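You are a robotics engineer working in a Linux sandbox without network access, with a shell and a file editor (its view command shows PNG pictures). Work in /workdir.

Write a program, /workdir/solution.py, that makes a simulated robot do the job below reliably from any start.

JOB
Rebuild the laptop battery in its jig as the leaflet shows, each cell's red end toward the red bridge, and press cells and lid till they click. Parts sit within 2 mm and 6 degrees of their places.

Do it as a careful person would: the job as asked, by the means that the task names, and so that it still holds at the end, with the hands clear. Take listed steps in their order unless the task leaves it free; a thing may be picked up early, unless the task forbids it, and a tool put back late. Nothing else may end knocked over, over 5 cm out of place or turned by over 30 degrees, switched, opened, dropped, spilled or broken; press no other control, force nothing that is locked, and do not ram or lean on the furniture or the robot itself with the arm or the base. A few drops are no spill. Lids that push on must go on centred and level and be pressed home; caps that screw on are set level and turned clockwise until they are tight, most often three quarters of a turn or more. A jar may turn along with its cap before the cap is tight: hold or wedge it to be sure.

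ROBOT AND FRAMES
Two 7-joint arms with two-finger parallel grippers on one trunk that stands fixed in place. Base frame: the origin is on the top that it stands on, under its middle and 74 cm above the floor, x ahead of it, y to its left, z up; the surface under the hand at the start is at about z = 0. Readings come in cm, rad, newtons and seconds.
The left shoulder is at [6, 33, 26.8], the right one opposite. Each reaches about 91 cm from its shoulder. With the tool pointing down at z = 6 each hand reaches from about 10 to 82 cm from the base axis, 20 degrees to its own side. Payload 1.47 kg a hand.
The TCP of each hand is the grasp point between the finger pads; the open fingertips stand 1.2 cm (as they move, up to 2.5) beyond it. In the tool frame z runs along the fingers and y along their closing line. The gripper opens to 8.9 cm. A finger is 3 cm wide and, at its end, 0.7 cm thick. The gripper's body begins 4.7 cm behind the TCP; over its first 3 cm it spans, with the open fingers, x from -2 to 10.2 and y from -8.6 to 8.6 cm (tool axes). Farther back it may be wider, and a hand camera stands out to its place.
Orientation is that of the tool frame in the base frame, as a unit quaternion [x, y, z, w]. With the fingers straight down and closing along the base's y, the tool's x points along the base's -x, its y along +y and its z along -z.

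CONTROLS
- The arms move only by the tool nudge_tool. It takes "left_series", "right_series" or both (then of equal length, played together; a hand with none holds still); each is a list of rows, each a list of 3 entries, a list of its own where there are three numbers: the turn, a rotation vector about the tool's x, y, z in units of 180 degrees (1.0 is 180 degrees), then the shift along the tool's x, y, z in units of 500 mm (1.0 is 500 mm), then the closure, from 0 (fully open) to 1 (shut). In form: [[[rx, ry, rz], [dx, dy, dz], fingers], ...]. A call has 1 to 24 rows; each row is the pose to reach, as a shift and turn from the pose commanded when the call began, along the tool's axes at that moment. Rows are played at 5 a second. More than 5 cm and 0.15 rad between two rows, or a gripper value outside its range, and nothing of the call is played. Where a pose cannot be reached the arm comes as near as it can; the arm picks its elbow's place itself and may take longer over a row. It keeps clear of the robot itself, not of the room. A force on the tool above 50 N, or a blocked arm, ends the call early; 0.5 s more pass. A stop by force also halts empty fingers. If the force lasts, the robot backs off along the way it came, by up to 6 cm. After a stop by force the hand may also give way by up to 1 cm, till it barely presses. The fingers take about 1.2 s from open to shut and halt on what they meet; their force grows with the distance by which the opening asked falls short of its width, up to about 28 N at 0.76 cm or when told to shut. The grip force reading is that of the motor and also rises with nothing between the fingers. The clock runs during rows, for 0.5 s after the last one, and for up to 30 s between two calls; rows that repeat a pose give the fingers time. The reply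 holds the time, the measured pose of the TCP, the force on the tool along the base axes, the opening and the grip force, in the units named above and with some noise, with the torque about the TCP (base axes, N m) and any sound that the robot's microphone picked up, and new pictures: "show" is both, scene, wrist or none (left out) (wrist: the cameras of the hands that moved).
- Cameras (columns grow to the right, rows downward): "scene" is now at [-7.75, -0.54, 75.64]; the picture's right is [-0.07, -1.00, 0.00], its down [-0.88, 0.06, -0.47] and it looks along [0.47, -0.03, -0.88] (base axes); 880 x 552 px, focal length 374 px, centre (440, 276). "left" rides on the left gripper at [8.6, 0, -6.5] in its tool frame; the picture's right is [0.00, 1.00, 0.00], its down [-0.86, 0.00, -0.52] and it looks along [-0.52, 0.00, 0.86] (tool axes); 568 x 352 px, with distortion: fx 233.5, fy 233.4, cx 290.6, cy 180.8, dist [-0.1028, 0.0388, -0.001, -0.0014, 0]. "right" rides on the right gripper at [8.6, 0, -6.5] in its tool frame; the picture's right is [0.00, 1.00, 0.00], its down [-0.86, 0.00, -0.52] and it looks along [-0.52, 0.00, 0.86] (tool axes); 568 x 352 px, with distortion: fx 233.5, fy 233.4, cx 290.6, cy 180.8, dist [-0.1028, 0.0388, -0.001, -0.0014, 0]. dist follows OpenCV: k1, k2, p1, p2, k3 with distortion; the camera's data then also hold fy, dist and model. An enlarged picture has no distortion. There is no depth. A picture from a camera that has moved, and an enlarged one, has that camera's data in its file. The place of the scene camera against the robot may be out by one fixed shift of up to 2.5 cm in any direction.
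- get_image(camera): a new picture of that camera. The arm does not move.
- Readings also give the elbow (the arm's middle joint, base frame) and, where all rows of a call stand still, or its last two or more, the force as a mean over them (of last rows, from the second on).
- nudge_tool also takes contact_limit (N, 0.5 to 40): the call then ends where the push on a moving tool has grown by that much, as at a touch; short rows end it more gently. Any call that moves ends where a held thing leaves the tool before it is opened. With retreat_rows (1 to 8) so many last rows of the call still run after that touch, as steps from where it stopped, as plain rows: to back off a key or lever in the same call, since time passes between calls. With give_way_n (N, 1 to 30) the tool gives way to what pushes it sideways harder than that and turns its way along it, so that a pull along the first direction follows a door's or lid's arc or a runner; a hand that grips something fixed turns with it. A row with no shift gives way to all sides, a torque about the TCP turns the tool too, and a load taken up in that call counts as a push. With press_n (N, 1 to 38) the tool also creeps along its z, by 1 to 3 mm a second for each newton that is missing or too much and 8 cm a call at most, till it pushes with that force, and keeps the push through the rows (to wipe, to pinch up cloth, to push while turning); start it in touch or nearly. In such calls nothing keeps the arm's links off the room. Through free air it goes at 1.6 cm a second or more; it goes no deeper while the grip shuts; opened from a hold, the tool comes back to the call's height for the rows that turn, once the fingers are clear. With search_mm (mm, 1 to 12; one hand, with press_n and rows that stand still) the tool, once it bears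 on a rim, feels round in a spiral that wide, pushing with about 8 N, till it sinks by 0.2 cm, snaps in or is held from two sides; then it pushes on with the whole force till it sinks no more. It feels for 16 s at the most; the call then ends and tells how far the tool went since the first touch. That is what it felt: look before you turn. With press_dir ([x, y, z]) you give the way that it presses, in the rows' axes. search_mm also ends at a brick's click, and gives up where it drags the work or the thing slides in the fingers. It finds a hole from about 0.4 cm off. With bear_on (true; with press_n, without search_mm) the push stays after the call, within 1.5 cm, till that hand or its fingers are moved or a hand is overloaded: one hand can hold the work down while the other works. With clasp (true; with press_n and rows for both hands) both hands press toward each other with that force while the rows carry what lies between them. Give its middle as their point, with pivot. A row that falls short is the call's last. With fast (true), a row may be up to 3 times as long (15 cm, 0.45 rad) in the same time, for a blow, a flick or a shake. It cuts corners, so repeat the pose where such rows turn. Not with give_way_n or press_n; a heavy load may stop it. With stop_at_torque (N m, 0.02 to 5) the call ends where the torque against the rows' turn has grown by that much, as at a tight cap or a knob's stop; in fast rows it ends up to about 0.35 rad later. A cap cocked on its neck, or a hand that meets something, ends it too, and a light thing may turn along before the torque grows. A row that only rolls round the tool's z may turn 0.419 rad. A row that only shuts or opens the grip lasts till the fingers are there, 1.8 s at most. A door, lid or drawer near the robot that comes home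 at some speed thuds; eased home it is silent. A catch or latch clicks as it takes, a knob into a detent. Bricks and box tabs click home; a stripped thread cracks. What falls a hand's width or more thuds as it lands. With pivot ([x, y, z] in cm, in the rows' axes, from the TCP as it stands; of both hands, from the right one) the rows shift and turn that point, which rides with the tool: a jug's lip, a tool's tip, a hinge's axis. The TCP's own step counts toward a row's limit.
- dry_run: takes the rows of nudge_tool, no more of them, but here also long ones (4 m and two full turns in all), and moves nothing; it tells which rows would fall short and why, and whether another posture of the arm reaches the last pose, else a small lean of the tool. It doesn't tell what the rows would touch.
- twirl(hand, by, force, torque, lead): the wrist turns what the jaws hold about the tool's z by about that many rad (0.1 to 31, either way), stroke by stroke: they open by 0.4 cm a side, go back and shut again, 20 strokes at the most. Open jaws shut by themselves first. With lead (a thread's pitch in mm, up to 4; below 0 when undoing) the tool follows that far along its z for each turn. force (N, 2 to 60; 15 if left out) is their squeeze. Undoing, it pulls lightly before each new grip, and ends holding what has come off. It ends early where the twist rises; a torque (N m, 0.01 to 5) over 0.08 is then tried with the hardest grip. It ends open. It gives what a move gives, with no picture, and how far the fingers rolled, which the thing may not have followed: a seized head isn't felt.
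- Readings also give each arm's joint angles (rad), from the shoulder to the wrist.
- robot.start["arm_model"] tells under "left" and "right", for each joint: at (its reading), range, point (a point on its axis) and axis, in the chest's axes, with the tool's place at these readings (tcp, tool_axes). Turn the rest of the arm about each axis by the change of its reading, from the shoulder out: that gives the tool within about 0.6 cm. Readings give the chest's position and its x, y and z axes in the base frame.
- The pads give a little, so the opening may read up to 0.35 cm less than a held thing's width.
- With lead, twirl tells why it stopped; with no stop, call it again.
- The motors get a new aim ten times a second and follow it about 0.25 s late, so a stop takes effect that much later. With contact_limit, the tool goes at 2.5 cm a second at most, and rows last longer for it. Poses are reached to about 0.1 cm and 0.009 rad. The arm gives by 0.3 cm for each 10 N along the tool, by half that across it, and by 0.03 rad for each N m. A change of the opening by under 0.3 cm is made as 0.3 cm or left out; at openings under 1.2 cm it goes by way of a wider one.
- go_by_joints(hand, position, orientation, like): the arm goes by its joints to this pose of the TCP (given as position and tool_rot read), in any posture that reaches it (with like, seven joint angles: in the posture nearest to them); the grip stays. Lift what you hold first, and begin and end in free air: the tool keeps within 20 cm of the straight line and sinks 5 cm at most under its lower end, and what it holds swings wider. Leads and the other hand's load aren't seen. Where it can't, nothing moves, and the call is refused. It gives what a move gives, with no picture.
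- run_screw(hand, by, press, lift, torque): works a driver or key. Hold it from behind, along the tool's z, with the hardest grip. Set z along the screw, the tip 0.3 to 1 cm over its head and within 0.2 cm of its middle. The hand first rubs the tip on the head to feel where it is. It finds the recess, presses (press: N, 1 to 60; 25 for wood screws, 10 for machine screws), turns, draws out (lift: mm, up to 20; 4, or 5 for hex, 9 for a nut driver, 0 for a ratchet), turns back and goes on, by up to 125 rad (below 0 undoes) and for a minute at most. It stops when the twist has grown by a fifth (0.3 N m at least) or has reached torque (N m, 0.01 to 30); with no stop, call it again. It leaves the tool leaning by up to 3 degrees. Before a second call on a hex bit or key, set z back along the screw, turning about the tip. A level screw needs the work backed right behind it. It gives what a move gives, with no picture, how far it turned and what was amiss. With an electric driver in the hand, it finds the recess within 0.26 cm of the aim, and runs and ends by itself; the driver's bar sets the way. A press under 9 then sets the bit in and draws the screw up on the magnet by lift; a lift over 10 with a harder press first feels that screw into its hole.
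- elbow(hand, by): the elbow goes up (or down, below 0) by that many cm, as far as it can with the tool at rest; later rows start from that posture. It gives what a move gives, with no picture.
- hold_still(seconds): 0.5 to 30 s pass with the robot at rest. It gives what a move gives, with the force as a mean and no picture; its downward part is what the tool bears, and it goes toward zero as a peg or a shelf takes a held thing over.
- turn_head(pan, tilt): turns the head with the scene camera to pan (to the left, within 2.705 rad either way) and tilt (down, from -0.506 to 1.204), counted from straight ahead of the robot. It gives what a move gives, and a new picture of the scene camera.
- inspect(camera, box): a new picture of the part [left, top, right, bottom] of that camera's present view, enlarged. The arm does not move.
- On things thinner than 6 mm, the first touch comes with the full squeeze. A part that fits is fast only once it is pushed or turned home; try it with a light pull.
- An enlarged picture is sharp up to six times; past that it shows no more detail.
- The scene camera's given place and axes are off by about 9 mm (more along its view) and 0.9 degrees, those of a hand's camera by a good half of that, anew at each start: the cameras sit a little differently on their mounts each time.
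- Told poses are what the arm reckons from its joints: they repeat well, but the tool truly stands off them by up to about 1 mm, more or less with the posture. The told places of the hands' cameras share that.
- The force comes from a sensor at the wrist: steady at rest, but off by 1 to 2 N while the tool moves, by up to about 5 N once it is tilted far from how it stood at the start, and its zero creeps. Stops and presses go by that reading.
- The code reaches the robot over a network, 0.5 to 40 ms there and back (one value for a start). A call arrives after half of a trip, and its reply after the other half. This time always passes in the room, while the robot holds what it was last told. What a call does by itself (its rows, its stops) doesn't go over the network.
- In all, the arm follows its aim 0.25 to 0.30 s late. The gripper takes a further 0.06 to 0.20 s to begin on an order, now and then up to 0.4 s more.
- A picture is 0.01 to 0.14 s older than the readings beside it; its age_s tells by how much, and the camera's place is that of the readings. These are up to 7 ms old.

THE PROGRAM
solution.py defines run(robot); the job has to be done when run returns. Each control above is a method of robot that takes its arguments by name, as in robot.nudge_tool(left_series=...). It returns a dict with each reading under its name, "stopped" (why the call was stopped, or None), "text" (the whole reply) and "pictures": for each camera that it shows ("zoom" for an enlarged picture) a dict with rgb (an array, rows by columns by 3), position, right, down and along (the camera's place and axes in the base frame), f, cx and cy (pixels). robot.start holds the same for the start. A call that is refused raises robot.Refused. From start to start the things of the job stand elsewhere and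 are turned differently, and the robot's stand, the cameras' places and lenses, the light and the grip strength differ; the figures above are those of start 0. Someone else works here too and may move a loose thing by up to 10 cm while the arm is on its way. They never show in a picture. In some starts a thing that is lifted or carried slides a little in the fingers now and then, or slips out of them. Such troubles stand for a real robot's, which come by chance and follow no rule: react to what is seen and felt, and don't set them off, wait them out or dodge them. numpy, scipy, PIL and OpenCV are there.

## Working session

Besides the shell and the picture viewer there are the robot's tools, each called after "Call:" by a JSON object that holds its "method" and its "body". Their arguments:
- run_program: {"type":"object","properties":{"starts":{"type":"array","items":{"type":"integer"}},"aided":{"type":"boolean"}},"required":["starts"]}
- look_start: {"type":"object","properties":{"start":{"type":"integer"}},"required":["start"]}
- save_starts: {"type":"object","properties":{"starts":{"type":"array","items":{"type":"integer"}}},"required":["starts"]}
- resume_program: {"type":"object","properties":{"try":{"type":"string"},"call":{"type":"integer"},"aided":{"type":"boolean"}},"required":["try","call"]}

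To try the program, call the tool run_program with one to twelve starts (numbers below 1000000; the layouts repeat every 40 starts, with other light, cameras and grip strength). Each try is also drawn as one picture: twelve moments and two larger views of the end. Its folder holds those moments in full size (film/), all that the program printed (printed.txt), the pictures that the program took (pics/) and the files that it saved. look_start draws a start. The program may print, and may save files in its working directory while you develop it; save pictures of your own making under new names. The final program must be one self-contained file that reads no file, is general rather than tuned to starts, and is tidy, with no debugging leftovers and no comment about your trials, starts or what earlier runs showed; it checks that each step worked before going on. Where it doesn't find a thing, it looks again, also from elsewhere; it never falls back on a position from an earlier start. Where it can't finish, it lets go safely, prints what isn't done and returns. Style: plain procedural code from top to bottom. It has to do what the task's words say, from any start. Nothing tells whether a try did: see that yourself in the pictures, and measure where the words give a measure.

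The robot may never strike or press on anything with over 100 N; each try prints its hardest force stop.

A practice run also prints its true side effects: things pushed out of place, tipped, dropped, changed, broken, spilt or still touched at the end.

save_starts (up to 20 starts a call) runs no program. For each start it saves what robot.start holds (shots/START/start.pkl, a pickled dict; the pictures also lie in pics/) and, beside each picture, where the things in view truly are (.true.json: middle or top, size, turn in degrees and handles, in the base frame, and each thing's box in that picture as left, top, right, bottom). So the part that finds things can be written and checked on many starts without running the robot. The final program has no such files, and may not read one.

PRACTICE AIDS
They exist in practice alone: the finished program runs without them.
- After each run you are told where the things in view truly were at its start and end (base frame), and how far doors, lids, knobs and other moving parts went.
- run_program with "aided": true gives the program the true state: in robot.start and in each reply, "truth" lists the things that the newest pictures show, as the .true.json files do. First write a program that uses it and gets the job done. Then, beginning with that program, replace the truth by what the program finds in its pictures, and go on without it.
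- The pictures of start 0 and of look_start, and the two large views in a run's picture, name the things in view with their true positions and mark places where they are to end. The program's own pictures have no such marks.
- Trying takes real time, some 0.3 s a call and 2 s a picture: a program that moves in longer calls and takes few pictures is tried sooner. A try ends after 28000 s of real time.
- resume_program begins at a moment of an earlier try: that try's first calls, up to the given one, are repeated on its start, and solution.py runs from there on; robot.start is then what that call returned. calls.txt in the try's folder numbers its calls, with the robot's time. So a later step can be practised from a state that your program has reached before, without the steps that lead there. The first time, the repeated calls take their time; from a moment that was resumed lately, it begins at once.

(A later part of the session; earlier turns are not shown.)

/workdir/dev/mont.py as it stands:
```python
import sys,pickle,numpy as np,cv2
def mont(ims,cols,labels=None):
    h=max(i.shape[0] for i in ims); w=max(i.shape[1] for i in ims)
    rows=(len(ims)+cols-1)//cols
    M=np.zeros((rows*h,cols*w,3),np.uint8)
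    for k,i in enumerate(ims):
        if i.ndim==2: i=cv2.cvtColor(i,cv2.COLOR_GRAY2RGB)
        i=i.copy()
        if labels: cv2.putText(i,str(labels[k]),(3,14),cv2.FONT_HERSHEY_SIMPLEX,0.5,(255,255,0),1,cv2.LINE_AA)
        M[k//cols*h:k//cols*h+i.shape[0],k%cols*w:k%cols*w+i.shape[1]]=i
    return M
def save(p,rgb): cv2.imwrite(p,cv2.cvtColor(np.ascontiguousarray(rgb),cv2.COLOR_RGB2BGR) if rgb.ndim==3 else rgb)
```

Call:
{"method": "run_program", "body": {"starts": [61,64,65,68,69,73,99,107,84,102]}}

```text
start 61: the program ran to its end; ended at 770 s after 484 calls; force stops 0; side effects: none; picture: runs/024_start61/film.png
truly, at the start (base frame, cm): protection board middle [41.8, -27.5, 2.6], turned -66.0 degrees; blue contact bridge middle [20.0, -27.0, 1.6], turned 0.0 degrees; white contact bridge middle [24.8, -27.0, 1.6], turned 0.0 degrees; white contact bridge middle [29.6, -27.0, 1.6], turned 0.0 degrees; red contact bridge middle [34.4, -27.0, 1.6], turned 0.0 degrees; round cell middle [44.5, 32.0, 0.9], turned 114.0 degrees; round cell middle [8.6, 12.7, 0.9], turned -57.0 degrees; round cell middle [18.1, 26.9, 1.7], turned 63.0 degrees; round cell middle [25.9, 18.4, 1.5], turned -86.0 degrees; round cell middle [36.3, 26.7, 2.5], turned -92.0 degrees; round cell middle [38.2, 16.2, 1.7], turned -35.0 degrees; battery lid middle [30.8, -36.7, 1.5], turned 0.0 degrees; battery leaflet middle [57.6, -11.2, 13.3], turned -91.0 degrees; pack parts tray middle [30.8, -32.2, 0.8], turned -90.0 degrees; cell tray middle [28.6, 22.5, 1.0], turned -92.0 degrees; battery shell middle [25.8, -5.2, 2.0], turned -90.0 degrees
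truly, at the end (base frame, cm): protection board middle [25.8, -16.1, 2.6], turned -90.0 degrees; round cell middle [27.6, -3.7, 2.6], turned -90.0 degrees; round cell middle [24.1, -10.7, 2.6], turned -90.0 degrees; round cell middle [24.1, -3.7, 2.6], turned -90.0 degrees; battery lid middle [25.9, -5.1, 3.0], turned -90.0 degrees
done 12 calls 484

start 64: the program ran to its end; ended at 831 s after 531 calls; force stops 0; side effects: none; picture: runs/024_start64/film.png
truly, at the start (base frame, cm): protection board middle [43.2, -35.0, 1.8], turned 130.0 degrees; blue contact bridge middle [20.0, -32.0, 1.6], turned 0.0 degrees; white contact bridge middle [24.8, -32.0, 1.6], turned 0.0 degrees; white contact bridge middle [29.6, -32.0, 1.6], turned 0.0 degrees; red contact bridge middle [34.4, -32.0, 1.6], turned 0.0 degrees; round cell middle [31.0, 25.0, 1.5], turned -7.0 degrees; round cell middle [16.0, 23.5, 0.9], turned 84.0 degrees; round cell middle [18.1, 9.9, 1.8], turned -84.0 degrees; round cell middle [25.8, 9.5, 1.8], turned 77.0 degrees; round cell middle [40.0, 19.1, 1.8], turned -7.0 degrees; round cell middle [37.6, 8.0, 1.8], turned -97.0 degrees; battery lid middle [30.8, -41.7, 1.5], turned 0.0 degrees; cell tray middle [29.0, 16.7, 1.0], turned -96.0 degrees; pack parts tray middle [30.8, -37.2, 0.8], turned -90.0 degrees; battery leaflet middle [58.4, -9.9, 13.3], turned -90.0 degrees; battery shell middle [25.8, -10.2, 2.0], turned -90.0 degrees
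truly, at the end (base frame, cm): protection board middle [25.8, -21.0, 2.6], turned -90.0 degrees; red contact bridge middle [25.9, -19.3, 2.6], turned 90.0 degrees; round cell middle [24.1, -8.7, 2.6], turned -90.0 degrees; round cell middle [27.6, -8.7, 2.6], turned -90.0 degrees; round cell middle [24.1, -1.7, 2.6], turned -90.0 degrees; round cell middle [27.6, -1.7, 2.6], turned -91.0 degrees; battery lid middle [25.9, -10.1, 3.0], turned -90.0 degrees
done 12 calls 527 167:the fingers missed the white bridge

start 65: the program ran to its end; ended at 894 s after 592 calls; force stops 0; side effects: none; picture: runs/024_start65/film.png
truly, at the start (base frame, cm): protection board middle [45.7, -30.0, 2.1], turned -29.0 degrees; blue contact bridge middle [25.0, -27.0, 1.6], turned 0.0 degrees; white contact bridge middle [29.8, -27.0, 1.6], turned 0.0 degrees; white contact bridge middle [34.6, -27.0, 1.6], turned 0.0 degrees; red contact bridge middle [39.4, -27.0, 1.6], turned 0.0 degrees; round cell middle [24.9, 22.7, 1.7], turned -35.0 degrees; round cell middle [11.9, 14.8, 0.9], turned 81.0 degrees; round cell middle [40.7, 36.5, 0.9], turned 119.0 degrees; round cell middle [30.2, 16.7, 1.5], turned 83.0 degrees; round cell middle [47.6, 21.7, 0.9], turned 100.0 degrees; round cell middle [41.3, 17.3, 2.5], turned 90.0 degrees; battery lid middle [35.8, -36.7, 1.5], turned 0.0 degrees; cell tray middle [33.8, 21.8, 1.0], turned -90.0 degrees; pack parts tray middle [35.8, -32.2, 0.8], turned -90.0 degrees; battery shell middle [30.8, -5.2, 2.0], turned -90.0 degrees; pack jig middle [30.8, -5.2, 1.0], turned -90.0 degrees
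truly, at the end (base frame, cm): protection board middle [30.8, -16.0, 2.6], turned -90.0 degrees; blue contact bridge middle [30.9, 6.8, 2.6], turned 90.0 degrees; white contact bridge middle [30.9, -0.2, 2.6], turned 89.0 degrees; white contact bridge middle [30.9, -7.3, 2.6], turned 89.0 degrees; red contact bridge middle [30.9, -14.3, 2.6], turned 90.0 degrees; round cell middle [29.1, 3.3, 2.6], turned -90.0 degrees; round cell middle [32.6, -10.7, 2.6], turned -90.0 degrees; round cell middle [32.6, 3.3, 2.6], turned -90.0 degrees; round cell middle [29.1, -3.7, 2.6], turned -90.0 degrees; round cell middle [32.6, -3.7, 2.6], turned -90.0 degrees; battery lid middle [30.9, -5.1, 3.0], turned -90.0 degrees
done 12 calls 592 306:the cell does not go in

start 68: the program ran to its end; ended at 821 s after 527 calls; force stops 0; side effects: none; picture: runs/024_start68/film.png
truly, at the start (base frame, cm): protection board middle [43.5, -22.7, 1.8], turned -28.0 degrees; blue contact bridge middle [20.0, -22.0, 1.6], turned 0.0 degrees; white contact bridge middle [24.8, -22.0, 1.6], turned 0.0 degrees; white contact bridge middle [29.6, -22.0, 1.6], turned 0.0 degrees; red contact bridge middle [34.4, -22.0, 1.6], turned 0.0 degrees; round cell middle [23.3, 18.5, 1.5], turned 179.0 degrees; round cell middle [14.1, 26.9, 0.9], turned -94.0 degrees; round cell middle [26.5, 25.0, 1.5], turned 106.0 degrees; round cell middle [13.4, 17.9, 0.9], turned 53.0 degrees; round cell middle [44.8, 17.0, 0.9], turned 51.0 degrees; round cell middle [37.8, 32.1, 2.1], turned 61.0 degrees; battery lid middle [30.8, -31.7, 1.5], turned 0.0 degrees; pack parts tray middle [30.8, -27.2, 0.8], turned -90.0 degrees; battery leaflet middle [57.3, 1.1, 13.3],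 turned -89.0 degrees; cell tray middle [28.8, 26.8, 1.0], turned -90.0 degrees; battery shell middle [25.8, -0.2, 2.0], turned -90.0 degrees
truly, at the end (base frame, cm): protection board middle [25.8, -11.1, 2.6], turned -90.0 degrees; white contact bridge middle [25.9, 4.7, 2.6], turned 90.0 degrees; white contact bridge middle [25.9, -2.3, 2.6], turned 91.0 degrees; red contact bridge middle [25.9, -9.2, 2.6], turned 90.0 degrees; round cell middle [27.6, 8.3, 2.6], turned -90.0 degrees; round cell middle [27.6, -5.7, 2.6], turned -90.0 degrees; round cell middle [24.1, 8.3, 2.6], turned -90.0 degrees; round cell middle [27.6, 1.3, 2.6], turned -90.0 degrees; battery lid middle [25.9, -0.1, 3.0], turned -90.0 degrees
done 12 calls 527 233:the left arm was stopped (left hand): the held thing left the tool; the commanded pose is now the measured one; 233:the cell slipped out; 475:the lid is not where it was seen

start 69: the program ran to its end; ended at 854 s after 560 calls; force stops 0; side effects: none; picture: runs/024_start69/film.png
truly, at the start (base frame, cm): protection board middle [46.2, -28.7, 2.3], turned 41.0 degrees; blue contact bridge middle [25.0, -25.4, 1.6], turned -4.0 degrees; white contact bridge middle [29.8, -25.8, 1.6], turned -4.0 degrees; white contact bridge middle [34.6, -26.2, 1.6], turned -4.0 degrees; red contact bridge middle [39.4, -26.5, 1.6], turned -4.0 degrees; round cell middle [32.1, 13.7, 1.8], turned 110.0 degrees; round cell middle [29.1, 25.0, 1.5], turned 66.0 degrees; round cell middle [32.5, 30.1, 1.5], turned -1.0 degrees; round cell middle [36.4, 9.3, 0.9], turned 133.0 degrees; round cell middle [39.7, 22.5, 1.5], turned -3.0 degrees; round cell middle [48.2, 26.6, 1.5], turned 178.0 degrees;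 battery lid middle [35.1, -35.9, 1.5], turned -4.0 degrees; pack parts tray middle [35.4, -31.4, 0.8], turned -94.0 degrees; battery leaflet middle [62.3, -13.8, 13.3], turned -90.0 degrees; cell tray middle [33.8, 21.8, 1.0], turned -90.0 degrees; battery shell middle [30.8, -5.2, 2.0], turned -90.0 degrees
truly, at the end (base frame, cm): protection board middle [30.9, -16.0, 2.6], turned -90.0 degrees; blue contact bridge middle [30.8, 6.8, 2.6], turned 89.0 degrees; white contact bridge middle [30.8, -7.3, 2.6], turned 89.0 degrees; white contact bridge middle [30.9, -0.2, 2.6], turned 89.0 degrees; red contact bridge middle [30.9, -14.3, 2.6], turned 90.0 degrees; round cell middle [32.6, -10.7, 2.6], turned -90.0 degrees; round cell middle [32.6, 3.3, 2.6], turned -90.0 degrees; round cell middle [29.1, -3.7, 2.6], turned -90.0 degrees; round cell middle [29.1, 3.3, 2.6], turned -90.0 degrees; round cell middle [29.1, -10.7, 2.6], turned -90.0 degrees; round cell middle [32.6, -3.7, 2.6], turned -90.0 degrees; battery lid middle [30.9, -5.1, 3.0], turned -90.0 degrees
done 12 calls 560 237:the left arm was stopped (left hand): the held thing left the tool; the commanded pose is now the measured one; 237:the cell slipped out; 382:the cell slipped out

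start 73: the program ran to its end; ended at 843 s after 546 calls; force stops 0; side effects: none; picture: runs/024_start73/film.png
truly, at the start (base frame, cm): protection board middle [43.6, -28.5, 2.1], turned 90.0 degrees; blue contact bridge middle [25.0, -27.0, 1.6], turned 0.0 degrees; white contact bridge middle [29.8, -27.0, 1.6], turned 0.0 degrees; white contact bridge middle [34.6, -27.0, 1.6], turned 0.0 degrees; red contact bridge middle [39.4, -27.0, 1.6], turned 0.0 degrees; round cell middle [23.4, 29.6, 1.8], turned 13.0 degrees; round cell middle [24.0, 14.8, 1.7], turned 106.0 degrees; round cell middle [35.2, 30.0, 1.7], turned -28.0 degrees; round cell middle [36.6, 9.2, 0.9], turned -43.0 degrees; round cell middle [37.9, 19.9, 1.5], turned 71.0 degrees; round cell middle [49.2, 21.5, 0.9], turned 56.0 degrees; battery lid middle [35.8, -36.7, 1.5], turned 0.0 degrees; pack parts tray middle [35.8, -32.2, 0.8], turned -90.0 degrees; battery shell middle [30.8, -5.2, 2.0], turned -90.0 degrees; battery leaflet middle [62.3, -4.7, 13.3], turned -88.0 degrees; pack jig middle [30.8, -5.2, 1.0], turned -90.0 degrees
truly, at the end (base frame, cm): protection board middle [30.9, -16.1, 2.6], turned -90.0 degrees; blue contact bridge middle [30.9, 6.8, 2.6], turned -91.0 degrees; white contact bridge middle [30.8, -0.2, 2.6], turned 89.0 degrees; white contact bridge middle [30.9, -7.2, 2.6], turned 89.0 degrees; red contact bridge middle [30.8, -14.2, 2.6], turned 90.0 degrees; round cell middle [32.6, -3.7, 2.6], turned -90.0 degrees; round cell middle [32.6, -10.7, 2.6], turned -90.0 degrees; round cell middle [29.1, 3.3, 2.6], turned -90.0 degrees; round cell middle [29.1, -3.7, 2.6], turned -90.0 degrees; round cell middle [32.6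, 3.3, 2.6], turned -90.0 degrees; round cell middle [29.1, -10.7, 2.6], turned -90.0 degrees; battery lid middle [30.9, -5.1, 3.0], turned -90.0 degrees
done 12 calls 546 397:the fingers missed the cell

start 99: the program ran to its end; ended at 735 s after 490 calls; force stops 0; side effects: none; picture: runs/024_start99/film.png
truly, at the start (base frame, cm): protection board middle [41.2, -25.0, 2.6], turned 4.0 degrees; blue contact bridge middle [19.9, -26.9, 1.6], turned 4.0 degrees; white contact bridge middle [24.7, -26.6, 1.6], turned 4.0 degrees; white contact bridge middle [29.5, -26.3, 1.6], turned 4.0 degrees; red contact bridge middle [34.3, -26.0, 1.6], turned 4.0 degrees; round cell middle [29.5, 38.8, 0.9], turned -44.0 degrees; round cell middle [40.8, 29.6, 1.9], turned 11.0 degrees; round cell middle [31.7, 30.2, 1.8], turned -96.0 degrees; round cell middle [7.9, 21.3, 0.9], turned -68.0 degrees; round cell middle [43.7, 20.4, 1.4], turned 179.0 degrees; round cell middle [47.6, 15.4, 0.9], turned -80.0 degrees; battery lid middle [31.3, -35.9, 1.5], turned 4.0 degrees; battery leaflet middle [58.5, -4.7, 13.3], turned -90.0 degrees; cell tray middle [28.7, 21.6, 1.0], turned -89.0 degrees; pack parts tray middle [31.0, -31.4, 0.8], turned -86.0 degrees; battery shell middle [25.8, -5.2, 2.0], turned -90.0 degrees
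truly, at the end (base frame, cm): protection board middle [25.8, -16.1, 2.6], turned -90.0 degrees; red contact bridge middle [25.8, -14.3, 2.6], turned 90.0 degrees; round cell middle [27.6, 3.3, 2.6], turned -90.0 degrees; round cell middle [24.1, -10.7, 2.6], turned -90.0 degrees; round cell middle [24.1, 3.3, 2.6], turned -90.0 degrees; round cell middle [27.6, -3.7, 2.6], turned -90.0 degrees; round cell middle [24.1, -3.7, 2.6], turned -91.0 degrees; battery lid middle [25.9, -5.1, 3.0], turned -90.0 degrees
done 12 calls 490 362:the cell is not where it was seen

start 107: the program ran to its end; ended at 708 s after 434 calls; force stops 0; side effects: none; picture: runs/024_start107/film.png
truly, at the start (base frame, cm): protection board middle [43.5, -33.9, 1.6], turned 9.0 degrees; blue contact bridge middle [25.0, -32.0, 1.6], turned 0.0 degrees; white contact bridge middle [29.8, -32.0, 1.6], turned 0.0 degrees; white contact bridge middle [34.6, -32.0, 1.6], turned 0.0 degrees; red contact bridge middle [39.4, -32.0, 1.6], turned 0.0 degrees; round cell middle [12.5, 25.8, 0.9], turned 88.0 degrees; round cell middle [28.5, 10.0, 1.7], turned -146.0 degrees; round cell middle [31.6, 22.1, 1.5], turned 16.0 degrees; round cell middle [34.1, 14.3, 2.5], turned -84.0 degrees; round cell middle [40.6, 24.1, 2.5], turned -84.0 degrees; round cell middle [49.1, 20.4, 0.9], turned 12.0 degrees; battery lid middle [35.8, -41.7, 1.5], turned 0.0 degrees; battery leaflet middle [62.9, -9.3, 13.3], turned -90.0 degrees; pack parts tray middle [35.8, -37.2, 0.8], turned -90.0 degrees; cell tray middle [33.6, 18.8, 1.0], turned -84.0 degrees; battery shell middle [30.8, -10.2, 2.0], turned -90.0 degrees
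truly, at the end (base frame, cm): protection board middle [30.8, -21.0, 2.6], turned -90.0 degrees; blue contact bridge middle [25.0, -32.0, 1.6], turned 0.0 degrees; white contact bridge middle [29.8, -32.0, 1.6], turned 0.0 degrees; white contact bridge middle [34.6, -32.0, 1.6], turned 0.0 degrees; red contact bridge middle [29.0, -16.5, 1.8], turned -138.0 degrees; round cell middle [12.5, 25.8, 0.9], turned 88.0 degrees; round cell middle [28.5, 10.0, 1.7], turned -146.0 degrees; round cell middle [31.6, 22.1, 1.5], turned 16.0 degrees; round cell middle [34.1, 14.3, 2.5], turned -84.0 degrees; round cell middle [40.6, 24.1, 2.5], turned -84.0 degrees; round cell middle [49.1, 20.4, 0.9], turned 12.0 degrees; battery lid middle [35.8, -41.7, 1.5], turned 0.0 degrees
solution.py:1373: UserWarning: Gimbal lock detected. Setting third angle to zero since it is not possible to uniquely determine all angles.
  if after: after(r, *a, **k)
done 1 calls 434 79:the right arm was stopped (right hand): the held thing left the tool; the commanded pose is now the measured one; 79:the red bridge slipped out; 107:the right arm was stopped (right hand): the held thing left the tool; the commanded pose is now the measured one; 107:the red bridge slipped out; 167:the fingers missed the red bridge; 192:the red bridge is not where it was seen; 212:the red bridge is not where it was seen; 277:the red bridge is not where it was seen; 301:the red bridge is not wh

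start 84: the program ran to its end; ended at 865 s after 546 calls; force stops 0; side effects: none; picture: runs/024_start84/film.png
truly, at the start (base frame, cm): protection board middle [46.9, -26.0, 2.6], turned 0.0 degrees; blue contact bridge middle [25.6, -26.7, 1.6], turned 0.0 degrees; white contact bridge middle [30.4, -26.7, 1.6], turned 0.0 degrees; white contact bridge middle [35.2, -26.7, 1.6], turned 0.0 degrees; red contact bridge middle [40.0, -26.7, 1.6], turned 0.0 degrees; round cell middle [29.7, 21.6, 1.5], turned 87.0 degrees; round cell middle [22.4, 14.8, 1.9], turned -80.0 degrees; round cell middle [13.6, 24.3, 0.9], turned -57.0 degrees; round cell middle [47.7, 39.7, 0.9], turned -21.0 degrees; round cell middle [47.9, 18.9, 0.9], turned 95.0 degrees; round cell middle [39.0, 15.3, 1.7], turned -107.0 degrees; battery lid middle [36.4, -36.4, 1.5], turned 0.0 degrees; battery shell middle [30.8, -5.2, 2.0], turned -90.0 degrees; pack parts tray middle [36.4, -31.9, 0.8], turned -90.0 degrees; cell tray middle [33.8, 21.8, 1.0], turned -90.0 degrees; pack jig middle [30.8, -5.2, 1.0], turned -90.0 degrees
truly, at the end (base frame, cm): protection board middle [30.8, -16.0, 2.6], turned -90.0 degrees; blue contact bridge middle [30.9, 6.8, 2.6], turned -90.0 degrees; white contact bridge middle [30.9, -0.2, 2.6], turned 89.0 degrees; white contact bridge middle [30.9, -7.2, 2.6], turned 89.0 degrees; red contact bridge middle [30.9, -14.2, 2.6], turned 90.0 degrees; round cell middle [32.6, 3.3, 2.6], turned -90.0 degrees; round cell middle [32.6, -10.7, 2.6], turned -90.0 degrees; round cell middle [29.1, 3.3, 2.6], turned -90.0 degrees; round cell middle [29.1, -10.7, 2.6], turned -90.0 degrees; round cell middle [29.1, -3.7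, 2.6], turned -90.0 degrees; battery lid middle [30.9, -5.1, 3.0], turned -90.0 degrees
done 12 calls 546 134:the white bridge slipped out; 431:the fingers missed the cell; 489:the right arm was stopped (right hand): the held thing left the tool; the commanded pose is now the measured one; 489:the lid slipped out

start 102: the program ran to its end; ended at 739 s after 471 calls; force stops 0; side effects: none; picture: runs/024_start102/film.png
truly, at the start (base frame, cm): protection board middle [42.3, -31.0, 2.6], turned -2.0 degrees; blue contact bridge middle [21.0, -30.9, 1.6], turned -2.0 degrees; white contact bridge middle [25.8, -31.0, 1.6], turned -2.0 degrees; white contact bridge middle [30.6, -31.2, 1.6], turned -2.0 degrees; red contact bridge middle [35.4, -31.3, 1.6], turned -2.0 degrees; round cell middle [15.6, 27.1, 0.9], turned 40.0 degrees; round cell middle [22.1, 27.0, 1.7], turned 71.0 degrees; round cell middle [33.9, 24.3, 1.7], turned -146.0 degrees; round cell middle [25.8, 7.5, 1.9], turned -72.0 degrees; round cell middle [31.7, 11.0, 1.5], turned -118.0 degrees; round cell middle [44.5, 22.6, 0.9], turned -90.0 degrees; battery lid middle [31.5, -40.9, 1.5], turned -2.0 degrees; pack parts tray middle [31.7, -36.4, 0.8], turned -92.0 degrees; battery leaflet middle [57.8, -10.2, 13.3], turned -90.0 degrees; cell tray middle [28.8, 16.8, 1.0], turned -90.0 degrees; battery shell middle [25.8, -10.2, 2.0], turned -90.0 degrees
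truly, at the end (base frame, cm): protection board middle [25.8, -21.0, 2.6], turned -90.0 degrees; white contact bridge middle [25.9, -12.2, 2.6], turned 90.0 degrees; white contact bridge middle [25.8, -5.2, 2.6], turned 89.0 degrees; red contact bridge middle [25.9, -19.2, 2.6], turned -90.0 degrees; round cell middle [24.1, -8.7, 2.6], turned -90.0 degrees; round cell middle [27.6, -15.7, 2.6], turned -90.0 degrees; round cell middle [27.6, -8.7, 2.6], turned -90.0 degrees; round cell middle [24.1, -15.7, 2.6], turned -90.0 degrees; round cell middle [27.6, -1.7, 2.6], turned -90.0 degrees; battery lid middle [25.9, -10.1, 3.0], turned -90.0 degrees
done 12 calls 471 390:the right arm was stopped (right hand): the held thing left the tool; the commanded pose is now the measured one; 390:the cell slipped out
```

```bash
cd /workdir && cat runs/024_start107/trace.txt | cut -c1-210 | sed -n 1,140p; grep -l -E "leant|out of reach|blocked" runs/024*/calls.log; cat dev/v.py
```

```text
#1 t=0 room [ 49.    73.27  51.39 -34.57  13.43]
#18 t=26 cal left [ 30.79 -10.18  -0.   -89.98   0.    -0.  ] [-0.04  0.2  -0.77  0.27  0.62 -0.35] 0.69 [0.97 1.   1.05]
#31 t=40 cal right [ 30.79 -10.16  -0.   -90.09   0.    -0.  ] [-0.07 -0.08  0.15  0.11  0.34  0.07] 0.69 [0.97 1.   1.03]
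#33 t=40 room [ 49.    74.3   53.09 -30.97  11.63]
== checkpoint 0 at call 33
== checkpoint 0_33 at call 33
#33 t=40 STEP 0 board
#37 t=40 survey board:(43,-34) red bridge:(39,-32) blue bridge:(25,-32) white bridge:(35,-32)(30,-32)(35,15)(33,15)(45,-34)(30,21)(31,-44)(42,25)(0,34)(60,12) cell:(34,14)(29,10)(41,24)(13,26)(50,20)(32,22) lid
#39 t=48 spot board [0.89]
#41 t=52 match board [ 43.46 -33.89   1.41   9.24  -0.31   0.11] 0.8
#41 t=52 hold right cost 3.7 fit width 0.9 lean 0 bite [2.67 0.8 ] held [  0.     0.3    2.58 -90.     0.   180.  ]
#44 t=58 refine [ 0.04 -0.01  0.08  0.01  0.09  0.01] [0.83, 0.88]
#47 t=65 grasp True gap 0.92 [ 0.   -0.02 -0.   -0.17  0.3   0.  ]
#56 t=81   jig [ 30.75 -10.17  -0.   -89.97   0.07   0.05] [0.79, 0.87] [-0.02 -0.01 -0.01 -0.09 -0.05 -0.05]
#56 t=81   held moved [-0.01 -0.    0.02  0.17  0.12 -0.05] [0.87]
#58 t=86   let go at [10.89  0.04  2.51 -0.1   0.16  0.01]
#62 t=88   jig [ 30.8  -10.17   0.02 -90.     0.02   0.03] [0.81, 0.85] [-0.02 -0.04 -0.04 -0.08  0.02 -0.05]
#62 t=88   seated [-0.02  0.03 -0.    0.16 -0.11 -0.1 ] [0.92, 0.92, 0.92, 0.61] home
== checkpoint 1_62 at call 62
#62 t=88 STEP 1 red bridge
#68 t=99 spot red bridge [0.95]
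#70 t=102 match red bridge [ 39.35 -31.97   1.55  -0.71   0.    -0.  ] 0.81
#70 t=102 hold right cost 2.7 fit width 0.4 lean 0 bite [2.77 0.75] held [  0.    -0.     2.31 -90.     0.   180.  ]
#73 t=108 refine [ 0.03  0.01 -0.02  0.08 -0.04  0.2 ] [0.79, 0.68]
#76 t=115 grasp True gap 0.4 [-0.   -0.01 -0.02 -0.08 -0.04  0.31]
#79 t=119 STOP go_by_joints stopped (right hand): the held thing left the tool; the commanded pose is now the measured one
#79 t=119 TROUBLE the right arm was stopped (right hand): the held thing left the tool; the commanded pose is now the measured one
#79 t=119 TROUBLE the red bridge slipped out
fit_part: the red bridge slipped out
#79 t=119 put down
#79 t=119   let go at [ 13.     3.77   9.34 145.76  -0.24   0.36]
#83 t=125 check jig [ 30.8  -10.17   0.02 -90.     0.02   0.03]
#89 t=134   jig [ 30.83 -10.18  -0.01 -90.02  -0.05  -0.04] [0.89, 0.83] [-0.04 -0.05 -0.02 -0.01  0.11 -0.03]
#89 t=134   seated [ 0. -0.  0. -0.  0.  0.] [0.13, 0.14, 0.0, 0.14] out
#94 t=146 spot red bridge [0.84]
#96 t=147 spot red bridge [0.9]
#98 t=151 match red bridge [ 35.87 -26.73   1.35 -90.79 -83.86 126.52] 0.8
#98 t=151 hold right cost 11.8 pass width 5.3 lean 12 bite [0.63 0.3 ] held [   0.55    0.      2.34 -180.     75.      0.  ]
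#101 t=154 refine [-0.05 -0.04  0.08  0.05  0.05  0.02] [0.92, 1.0]
#104 t=163 grasp True gap 5.32 [-0.05  0.02 -0.02  0.1   0.05 -0.02]
#106 t=165 hand over
#107 t=168 STOP go_by_joints stopped (right hand): the held thing left the tool; the commanded pose is now the measured one
#107 t=168 TROUBLE the right arm was stopped (right hand): the held thing left the tool; the commanded pose is now the measured one
travel: the right arm was stopped (right hand): the held thing left the tool; the commanded pose is now the measured one
#107 t=168 TROUBLE the red bridge slipped out
fit_part: the red bridge slipped out
#107 t=168 put down
#107 t=168   let go at [  9.4   -1.27   9.39  51.64 -64.32  35.73]
#110 t=172 check jig [ 30.83 -10.18  -0.01 -90.02  -0.05  -0.04]
#116 t=181   jig [ 30.8  -10.15  -0.01 -90.03  -0.06  -0.04] [0.74, 0.69] [ 0.02 -0.05 -0.03 -0.02  0.1  -0.05]
#116 t=181   seated [ 0.  0.  0. -0.  0.  0.] [0.18, 0.26, 0.26, 0.26] out
#121 t=192 spot red bridge [0.7]
#123 t=193 spot red bridge [0.74]
#125 t=196 match red bridge [ 29.05 -16.32   1.81 -19.92  88.69 160.34] 0.79
#125 t=196 hold right cost 25.1 pass width 5.3 lean 1 bite [1.71 0.35] held [ -0.55   0.     2.07   0.   -90.     0.  ]
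#128 t=199 refine [ 0.02  0.03  0.02  0.04  0.01 -0.03] [0.71, 0.62]
#132 t=206 grasp False gap 6.4 
#132 t=206 hold right cost 30.2 pass width 5.3 lean 1 bite [1.1  0.31] held [  1.1   0.    2.1   0.  -90.    0. ]
#134 t=207 refine [ 0.   -0.    0.01  0.11 -0.01  0.02] [0.71, 0.64]
#138 t=215 grasp False gap 6.4 
#138 t=215 hold right cost 31.2 pass width 5.3 lean 1 bite [0.63 0.37] held [ -1.65   0.     2.04   0.   -90.     0.  ]
#140 t=216 refine [ 0.04 -0.01  0.   -0.03 -0.02 -0.07] [0.72, 0.6]
#144 t=223 grasp False gap 6.4 
#144 t=223 hold right cost 33.6 free width 1.8 lean 1 bite [2.7  0.24] held [  0.     0.     2.36  90.   -90.     0.  ]
#147 t=227 refine [-0.    0.    0.01 -0.06 -0.01  0.02] [0.75, 0.9]
#151 t=235 grasp False gap 2.48 
#151 t=235 hold right cost 37.4 pass width 5.3 lean 1 bite [1.71 0.32] held [  -0.55   -0.      2.09 -180.    -90.      0.  ]
#154 t=240 refine [ 0.02  0.01  0.01  0.02 -0.03 -0.01] [0.66, 0.57]
#158 t=247 grasp False gap 6.4 
#158 t=247 hold right cost 37.6 free width 1.8 lean 1 bite [2.6  0.25] held [  1.1   -0.     2.35  90.   -90.     0.  ]
#161 t=251 refine [-0.03  0.   -0.01  0.09 -0.   -0.01] [0.71, 0.82]
#167 t=262 TROUBLE the fingers missed the red bridge
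fit_part: the fingers missed the red bridge
#170 t=265 check jig [ 30.8  -10.15  -0.01 -90.03  -0.06  -0.04]
#176 t=275   jig [ 30.79 -10.19  -0.02 -90.05   0.02  -0.06] [0.75, 0.71] [ 0.01 -0.04 -0.02  0.06  0.09  0.01]
#176 t=275   seated [ 0. -0.  0.  0. -0.  0.] [0.18, 0.26, 0.21, 0.26] out
#181 t=285 spot red bridge [0.83]
#183 t=288 match red bridge [ 28.38 -16.36   1.55  -0.18   0.    -0.  ] 0.67
#183 t=288 hold right cost 19.6 fit width 0.4 lean 0 bite [2.77 0.75] held [  0.55  -0.     2.31 -90.     0.   180.  ]
#186 t=294 refine [-0.06  0.   -0.36 -0.01 -0.03 -0.15] [0.74, 0.68]
#190 t=301 grasp False gap 1.4 
#190 t=301 hold right cost 23.3 fit width 0.4 lean 0 bite [2.67 0.75] held [ -1.1   -0.     2.31 -90.     0.   180.  ]
#192 t=302 TROUBLE the red bridge is not where it was seen
#192 t=302 refine [ 0.    0.   -0.03 -0.   -0.01 -0.16] [0.7, 0.37]
fit_part: the red bridge is not where it was seen
#196 t=309 check jig [ 30.79 -10.19  -0.02 -90.05   0.02  -0.06]
#202 t=318   jig [ 30.79 -10.19  -0.05 -90.08   0.02  -0.06] [0.76, 0.69] [ 0.03 -0.06  0.01  0.06  0.07  0.03]
#202 t=318   seated [ 0.  0.  0. -0.  0. -0.] [0.17, 0.25, 0.25, 0.25] out
#207 t=329 spot red bridge [0.8]
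#209 t=332 match red bridge [ 28.39 -16.35   1.55   0.16   0.     0.  ] 0.69
#209 t=332 hold right cost 22.5 fit width 0.4 lean 15 bite [2.25 0.7 ] held [ -0.55  -0.     2.88 -90.    -0.   165.  ]
#212 t=336 TROUBLE the red bridge is not where it was seen
#212 t=336 refine [-0.05  0.   -0.37 -0.04  0.01 -0.16] [0.66, 0.3]
fit_part: the red bridge is not where it was seen
#216 t=342 check jig [ 30.79 -10.19  -0.05 -90.08   0.02  -0.06]
#222 t=351   jig [ 30.79 -10.2   -0.05 -90.05   0.    -0.06] [0.75, 0.71] [ 0.05 -0.03 -0.01  0.05  0.03  0.01]
#222 t=351   seated [ 0.  0.  0. -0.  0. -0.] [0.17, 0.28, 0.23, 0.28] out
#227 t=362 spot red bridge [0.86]
#229 t=365 match red bridge [ 28.37 -16.38   1.19 179.69   0.86  -0.5 ] 0.77
#229 t=365 hold right cost 23.4 fit width 0.4 lean 1 bite [2.77 0.75] held [ -0.55  -0.     2.31  90.     0.   180.  ]
#232 t=370 refine [ 0.02  0.01 -0.04  0.04  0.04 -0.06] [0.74, 0.62]
#236 t=377 grasp False gap 1.4 
#236 t=377 hold right cost 27.4 fit width 0.4 lean 1 bite [2.38 0.75] held [  1.65   0.     2.31  90.     0.   180.  ]
#238 t=379 refine [ 0.04 -0.01 -0.07  0.03  0.07 -0.11] [0.69, 0.66]
#242 t=386 grasp False gap 1.4 
#242 t=386 hold right cost 30.1 fit width 0.4 lean 1 bite [2.38 0.75] held [ -1.65   0.     2.31  90.     0.   180.  ]
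#244 t=387 refine [-0.03  0.01  0.06  0.    0.04 -0.08] [0.71, 0.65]
#248 t=394 grasp False gap 1.4 
#248 t=394 hold right cost 32.0 fit width 0.4 lean 30 bite [1.18 0.7 ] held [  0.55  -0.     3.52  90.     0.   150.  ]
#251 t=398 refine [-0.03  0.01  0.06 -0.   -0.04  0.06] [0.73, 0.77]
#255 t=405 grasp False gap 1.4 
#255 t=405 hold right cost 33.2 fit width 0.4 lean 45 bite [1.   0.84] held [ -1.1   -0.     2.74  90.    -0.   135.  ]
#257 t=407 refine [-0.01  0.    0.03  0.01 -0.02  0.15] [0.68, 0.57]
#261 t=414 grasp False gap 1.4 
#261 t=414 hold left cost 36.4 fit width 0.4 lean 30 bite [1.24 0.72] held [ -1.65   0.     2.25  90.     0.   150.  ]
#270 t=429 refine [ 0.03 -0.   -0.05  0.02  0.01  0.04] [0.71, 0.53]
#274 t=436 grasp False gap 1.4 
#274 t=436 hold left cost 37.3 fit width 0.4 lean 30 bite [1.17 0.72] held [   0.     -0.      3.21   90.      0.   -150.  ]
#277 t=440 TROUBLE the red bridge is not where it was seen
#277 t=440 refine [ 0.07 -0.02 -0.14  0.01  0.03 -0.15] [0.58, 0.25]
fit_part: the red bridge is not where it was seen
#281 t=446 check jig [ 30.79 -10.2   -0.05 -90.05   0.    -0.06]
#288 t=458   jig [ 30.79 -10.19  -0.04 -90.06   0.    -0.07] [0.77, 0.69] [ 0.03 -0.03 -0.01  0.07  0.08  0.04]
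#288 t=458   seated [ 0.  0.  0.  0. -0.  0.] [0.17, 0.33, 0.28, 0.33] out
#293 t=469 spot red bridge [0.86]
#295 t=472 match red bridge [ 28.37 -16.52   1.55   0.15   0.     0.  ] 0.7
#295 t=472 hold left cost 36.0 fit width 0.4 lean 30 bite [1.22 0.74] held [  0.55  -0.     2.89 -90.     0.   150.  ]
#301 t=483 TROUBLE the red bridge is not where it was seen
#301 t=483 refine [-0.02  0.01 -0.31 -0.01  0.01 -0.05] [0.71, 0.28]
fit_part: the red bridge is not where it was seen
#305 t=489 check jig [ 30.79 -10.19  -0.04 -90.06   0.    -0.07]
#312 t=500   jig [ 30.78 -10.17  -0.05 -90.05   0.02  -0.07] [0.77, 0.67] [ 0.05 -0.02  0.01  0.06  0.06  0.02]
#312 t=500   seated [-0. -0. -0.  0. -0. -0.] [0.13, 0.27, 0.27, 0.27] out
#316 t=509 spot red bridge [0.83]
#318 t=512 match red bridge [  29.08  -16.52    1.94  173.49  -87.98 -173.57] 0.82
#318 t=512 hold right cost 41.4 pass width 5.3 lean 2 bite [1.22 0.36] held [  -1.1     0.      2.05 -180.     90.      0.  ]
#321 t=515 refine [-0.05 -0.01  0.01  0.01  0.01 -0.  ] [0.77, 0.62]
#325 t=522 grasp False gap 6.36 
#325 t=522 hold right cost 43.0 free width 1.8 lean 2 bite [2.7  0.23] held [-1.1   0.    2.37 90.   90.    0.  ]
#328 t=526 refine [-0.1  -0.01  0.01 -0.07  0.   -0.05] [0.76, 0.95]
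import sys,glob
sys.path.insert(0,'/workdir/dev')
from mont import *
# v.py run cols pattern... (pattern may end with @a:b)
run=sorted(glob.glob('/workdir/runs/*'))[-1] if sys.argv[1]=='-' else glob.glob('/workdir/runs/'+sys.argv[1]+'*')[0]
fs=[]
for p in sys.argv[3:]:
    p,_,sl=p.partition('@'); f=sorted(glob.glob(run+'/'+p))
    fs+=eval('f['+(sl or ':')+']')
print(run,len(fs))
save('/workdir/view/a.png',mont([cv2.imread(f)[...,::-1] for f in fs],int(sys.argv[2]),[f.split('/')[-1] for f in fs]))
```

View /workdir/runs/024_start107/film.png

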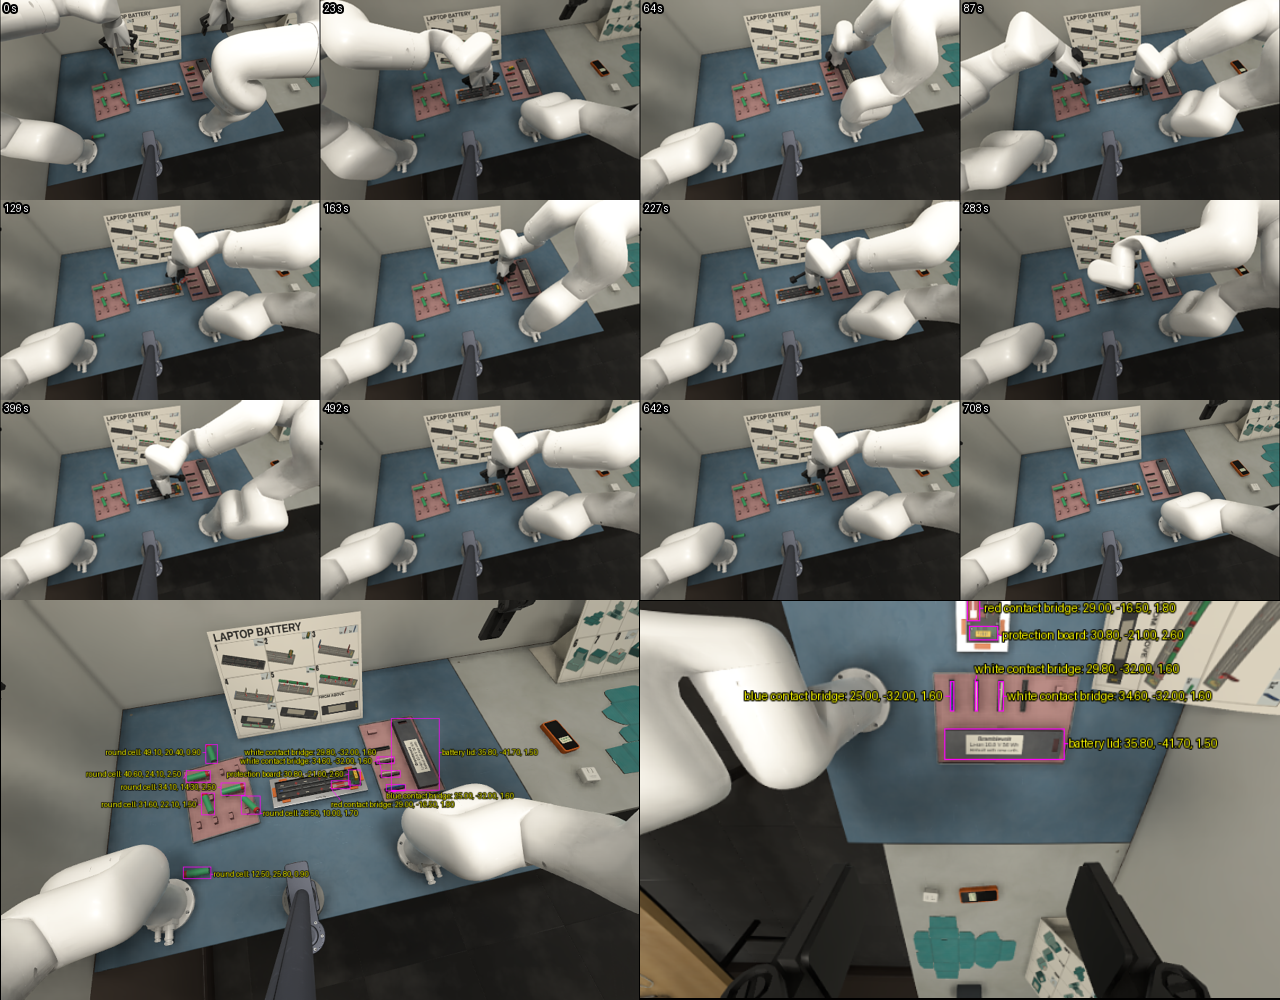

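```bash
cd /workdir && python3 dev/v.py 024_start107 2 'fit_0125_match*' 'fit_0128_close_2*' 'fit_0147_close_2*' 'fit_0183_match*'; cat dev/lg.py; python3 dev/lg.py 024_start107 right 128 168 | cut -c1-200
```

```text
/workdir/runs/024_start107 6
import sys,re,glob
run=sorted(glob.glob('/workdir/runs/*'))[-1] if sys.argv[1]=='-' else glob.glob('/workdir/runs/'+sys.argv[1]+'*')[0]
hand=sys.argv[2]; a,b=int(sys.argv[3]),int(sys.argv[4])
for blk in re.split(r'(?m)^#',open(run+'/calls.log').read())[1:]:
    n=int(blk.split()[0])
    if a<=n<=b:
        L=blk.splitlines(); print('#'+re.sub(r'(\.\d\d)\d+',r'\1',L[0])[:230])
        out=[l.split(': ',1)[1] if l.startswith(hand+'_') else l for l in L[1:] if (l.startswith(hand+'_') and not any(k in l for k in ('elbow','mean','grip_f')) and ('joint' not in l or len(sys.argv)>5) and ('tool_rot' not in l or len(sys.argv)>5)) or not re.match(r'left|right|chest|head pan|clock|[\d.]+ times',l)]
        if out: print('     ',' '.join(out)[:420])
#128 inspect {'camera': 'right', 'box': [234, 150, 343, 217]}
#129 nudge_tool {'right_series': array([ 0.   ,  0.   ,  0.   , -0.01,  0.03,  3.01,  0.28]), 'contact_limit': 5}
      [29.44, -16.35, 7.38] [-0.2, 0.1, 0.2] [-0.02, -0.02, 0.0] 6.4
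#130 nudge_tool {'right_series': array([0.   , 0.   , 0.   , 0.   , 0.   , 3.5  , 0.28]), 'contact_limit': 3}
      [29.42, -16.33, 4.66] [-0.6, 0.1, 0.9] [-0.1, -0.01, -0.03] 6.4 stopped in row 16 (right hand): the force on the tool changed by as much as was asked; the commanded pose now lies on the row's li
#131 nudge_tool {'right_series': array([ 0.   ,  0.   ,  0.   ,  0.   , -0.   , -0.26,  0.28])}
      [29.54, -16.36, 4.94] [0.2, 0.1, 0.1] [-0.01, 0.02, 0.0] 6.4
#132 nudge_tool {'right_series': array([ 0.   ,  0.   ,  0.   ,  0.   ,  0.   , -5.44,  0.28])}
      [29.37, -16.32, 10.35] [-0.2, 0.1, -0.1] [-0.02, -0.03, 0.0] 6.4
#133 go_by_joints {'hand': 'right', 'position': [27.74, -16.27, 10.37], 'like': [0.54, -0.49, 0.14, 2.89, 0.07, 0.72, 0.61], 'orientation': [0.99, -0.00, 0.01, 0.00]}
      [27.69, -16.29, 10.38] [0.1, -0.1, -0.1] [0.0, 0.01, 0.0] 6.4
#134 inspect {'camera': 'right', 'box': [231, 128, 347, 199]}
#135 nudge_tool {'right_series': array([-0.   , -0.   ,  0.00, -0.00, -0.00,  3.00,  0.28]), 'contact_limit': 5}
      [27.79, -16.34, 7.4] [0.1, 0.1, 0.1] [-0.02, 0.02, 0.0] 6.4
#136 nudge_tool {'right_series': array([-0.   ,  0.   ,  0.   ,  0.   ,  0.   ,  3.5  ,  0.28]), 'contact_limit': 3}
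      [27.86, -16.26, 4.54] [0.0, 0.1, 0.9] [-0.01, -0.02, 0.0] 6.4 stopped in row 17 (right hand): the force on the tool changed by as much as was asked; the commanded pose now lies on the row's line
#137 nudge_tool {'right_series': array([-0.   ,  0.   ,  0.   ,  0.   ,  0.   , -0.26,  0.28])}
      [27.82, -16.33, 4.79] [-0.1, 0.1, 0.0] [-0.02, -0.02, 0.0] 6.4
#138 nudge_tool {'right_series': array([-0.   , -0.   ,  0.   ,  0.   ,  0.   , -5.56,  0.28])}
      [27.75, -16.31, 10.39] [-0.2, -0.3, 0.0] [0.03, -0.02, 0.0] 6.4
#139 go_by_joints {'hand': 'right', 'position': [30.49, -16.28, 10.36], 'like': [0.51, -0.39, 0.10, 2.82, 0.03, 0.69, 0.58], 'orientation': [0.99, -0.00, 0.01, 0.00]}
      [30.55, -16.3, 10.41] [0.0, -0.2, 0.2] [0.01, 0.01, -0.01] 6.4
#140 inspect {'camera': 'right', 'box': [237, 163, 342, 229]}
#141 nudge_tool {'right_series': array([ 0.   , -0.   , -0.   , -0.00, -0.00,  3.03,  0.28]), 'contact_limit': 5}
      [30.6, -16.26, 7.36] [0.0, 0.1, 0.0] [-0.02, -0.01, 0.0] 6.4
#142 nudge_tool {'right_series': array([-0.   , -0.   , -0.   , -0.   ,  0.   ,  3.5  ,  0.28]), 'contact_limit': 3}
      [30.61, -16.27, 4.56] [-0.2, 0.0, 1.0] [0.0, -0.01, 0.01] 6.4 stopped in row 17 (right hand): the force on the tool changed by as much as was asked; the commanded pose now lies on the row's line
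#143 nudge_tool {'right_series': array([-0.   , -0.   , -0.   , -0.   ,  0.   , -0.26,  0.28])}
      [30.59, -16.31, 4.82] [0.1, 0.0, 0.0] [0.0, 0.01, 0.0] 6.4
#144 nudge_tool {'right_series': array([ 0.   , -0.   , -0.   ,  0.   , -0.   , -5.50,  0.28])}
      [30.48, -16.28, 10.3] [-0.1, -0.2, 0.3] [0.02, -0.02, 0.0] 6.4
#145 nudge_tool {'right_series': array([0.   , 0.   , 0.   , 0.   , 0.   , 0.   , 0.71])}
      [30.49, -16.28, 10.29] [-0.1, 0.0, 0.1] [-0.01, -0.02, -0.01] 2.48
#146 go_by_joints {'hand': 'right', 'position': [28.83, -16.27, 10.60], 'like': [0.52, -0.46, 0.13, 2.86, 0.06, 0.72, -0.97], 'orientation': [0.70, 0.70, 0.00, 0.00]}
      [28.81, -16.3, 10.59] [0.0, 0.2, -0.1] [-0.03, -0.01, 0.0] 2.48
#147 inspect {'camera': 'right', 'box': [208, 122, 371, 224]}
#148 nudge_tool {'right_series': array([ 0.   , -0.   , -0.   ,  0.   , -0.00,  2.99,  0.71]), 'contact_limit': 5}
      [28.83, -16.31, 7.58] [-0.2, -0.1, 0.2] [0.02, -0.03, 0.0] 2.48
#149 nudge_tool {'right_series': array([ 0.   ,  0.   , -0.   ,  0.   ,  0.   ,  3.5  ,  0.71]), 'contact_limit': 3}
      [29.0, -16.29, 4.48] [-0.3, -0.1, 0.8] [0.0, 0.01, 0.01] 2.52 stopped in row 18 (right hand): the force on the tool changed by as much as was asked; the commanded pose now lies on the row's line
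#150 nudge_tool {'right_series': array([ 0.   ,  0.   , -0.   ,  0.   , -0.   , -0.06,  0.71])}
      [29.01, -16.28, 4.49] [-0.2, -0.1, 0.4] [0.0, -0.01, 0.01] 2.48
#151 nudge_tool {'right_series': array([ 0.   ,  0.   , -0.   , -0.   , -0.   , -6.07,  0.71])}
      [28.84, -16.27, 10.68] [0.2, 0.0, -0.2] [-0.02, 0.02, 0.01] 2.48
#152 go_by_joints {'hand': 'right', 'position': [28.28, -16.27, 10.33], 'like': [0.63, -0.47, 0.01, 2.88, -0.01, 0.71, -2.47], 'orientation': [0.00, 0.99, -0.00, 0.01]}
      [28.23, -16.27, 10.37] [-0.1, 0.1, 0.2] [-0.02, -0.01, -0.01] 2.48
#153 nudge_tool {'right_series': array([0.   , 0.   , 0.   , 0.   , 0.   , 0.   , 0.28])}
      [28.23, -16.27, 10.36] [0.0, 0.1, 0.0] [-0.02, 0.0, 0.0] 6.4
#154 inspect {'camera': 'right', 'box': [235, 150, 344, 217]}
#155 nudge_tool {'right_series': array([-0.   ,  0.   ,  0.   ,  0.00, -0.01,  3.02,  0.28]), 'contact_limit': 5}
      [28.29, -16.31, 7.29] [-0.2, 0.2, 0.3] [-0.03, -0.04, 0.0] 6.4
#156 nudge_tool {'right_series': array([-0.   , -0.   , -0.   ,  0.   ,  0.   ,  3.5  ,  0.28]), 'contact_limit': 3}
      [28.36, -16.29, 4.54] [0.0, -0.5, 1.2] [0.03, 0.02, 0.01] 6.4 stopped in row 16 (right hand): the force on the tool changed by as much as was asked; the commanded pose now lies on the row's line
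#157 nudge_tool {'right_series': array([-0.   , -0.   , -0.   , -0.   ,  0.   , -0.26,  0.28])}
      [28.36, -16.3, 4.79] [-0.2, -0.1, 0.0] [0.01, -0.02, 0.0] 6.4
#158 nudge_tool {'right_series': array([ 0.   , -0.   , -0.   ,  0.   ,  0.   , -5.50,  0.28])}
      [28.26, -16.32, 10.37] [-0.1, 0.1, 0.0] [-0.02, -0.02, 0.0] 6.4
#159 nudge_tool {'right_series': array([0.   , 0.   , 0.   , 0.   , 0.   , 0.   , 0.71])}
      [28.27, -16.33, 10.34] [-0.2, 0.0, 0.1] [-0.01, -0.02, 0.0] 2.48
#160 go_by_joints {'hand': 'right', 'position': [28.82, -17.39, 10.58], 'like': [0.50, -0.49, 0.12, 2.88, 0.06, 0.73, -1.00], 'orientation': [0.70, 0.70, 0.00, 0.00]}
      [28.83, -17.41, 10.58] [-0.1, 0.3, 0.0] [-0.05, -0.01, 0.0] 2.48
#161 inspect {'camera': 'right', 'box': [204, 106, 375, 212]}
#162 nudge_tool {'right_series': array([ 0.   ,  0.   ,  0.00, -0.00,  0.00,  2.97,  0.71]), 'contact_limit': 5}
      [28.85, -17.42, 7.63] [-0.3, 0.0, 0.3] [-0.01, -0.04, 0.01] 2.48
#163 nudge_tool {'right_series': array([ 0.   ,  0.   , -0.   ,  0.   ,  0.   ,  3.5  ,  0.71]), 'contact_limit': 3}
      [28.97, -17.42, 4.19] [-0.2, 0.3, 0.6] [-0.05, -0.05, 0.01] 2.52 stopped in row 18 (right hand): the force on the tool changed by as much as was asked; the commanded pose now lies on the row's l
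#164 nudge_tool {'right_series': array([ 0.   ,  0.   , -0.   ,  0.   ,  0.   , -0.06,  0.71])}
      [28.97, -17.42, 4.19] [-0.2, 0.2, 0.5] [-0.05, -0.01, 0.01] 2.52
#165 nudge_tool {'right_series': array([0., 0., 0., 0., 0., 0., 1.])}
      [28.95, -17.43, 4.23] [-0.3, 0.1, 0.3] [-0.03, -0.02, 0.03] 2.48
#166 nudge_tool {'right_series': array([0.   , 0.   , 0.   , 0.   , 0.   , 0.   , 0.71])}
      [28.97, -17.42, 4.24] [-0.7, 0.2, 1.1] [-0.03, -0.01, 0.01] 2.48
#167 nudge_tool {'right_series': array([-0.   , -0.   , -0.   ,  0.   ,  0.   , -6.36,  0.71])}
      [28.81, -17.41, 10.58] [-0.2, 0.2, 0.1] [-0.03, -0.05, 0.0] 2.48
#168 go_by_joints {'hand': 'right', 'position': [35.69, -22.59, 30.56], 'like': [0.28, -0.56, 0.04, 2.33, 0.01, 1.36, -1.26], 'orientation': [0.70, 0.71, 0.00, 0.00]}
      [35.71, -22.58, 30.62] [-0.4, 0.3, 0.3] [-0.04, -0.07, 0.0] 2.48
```

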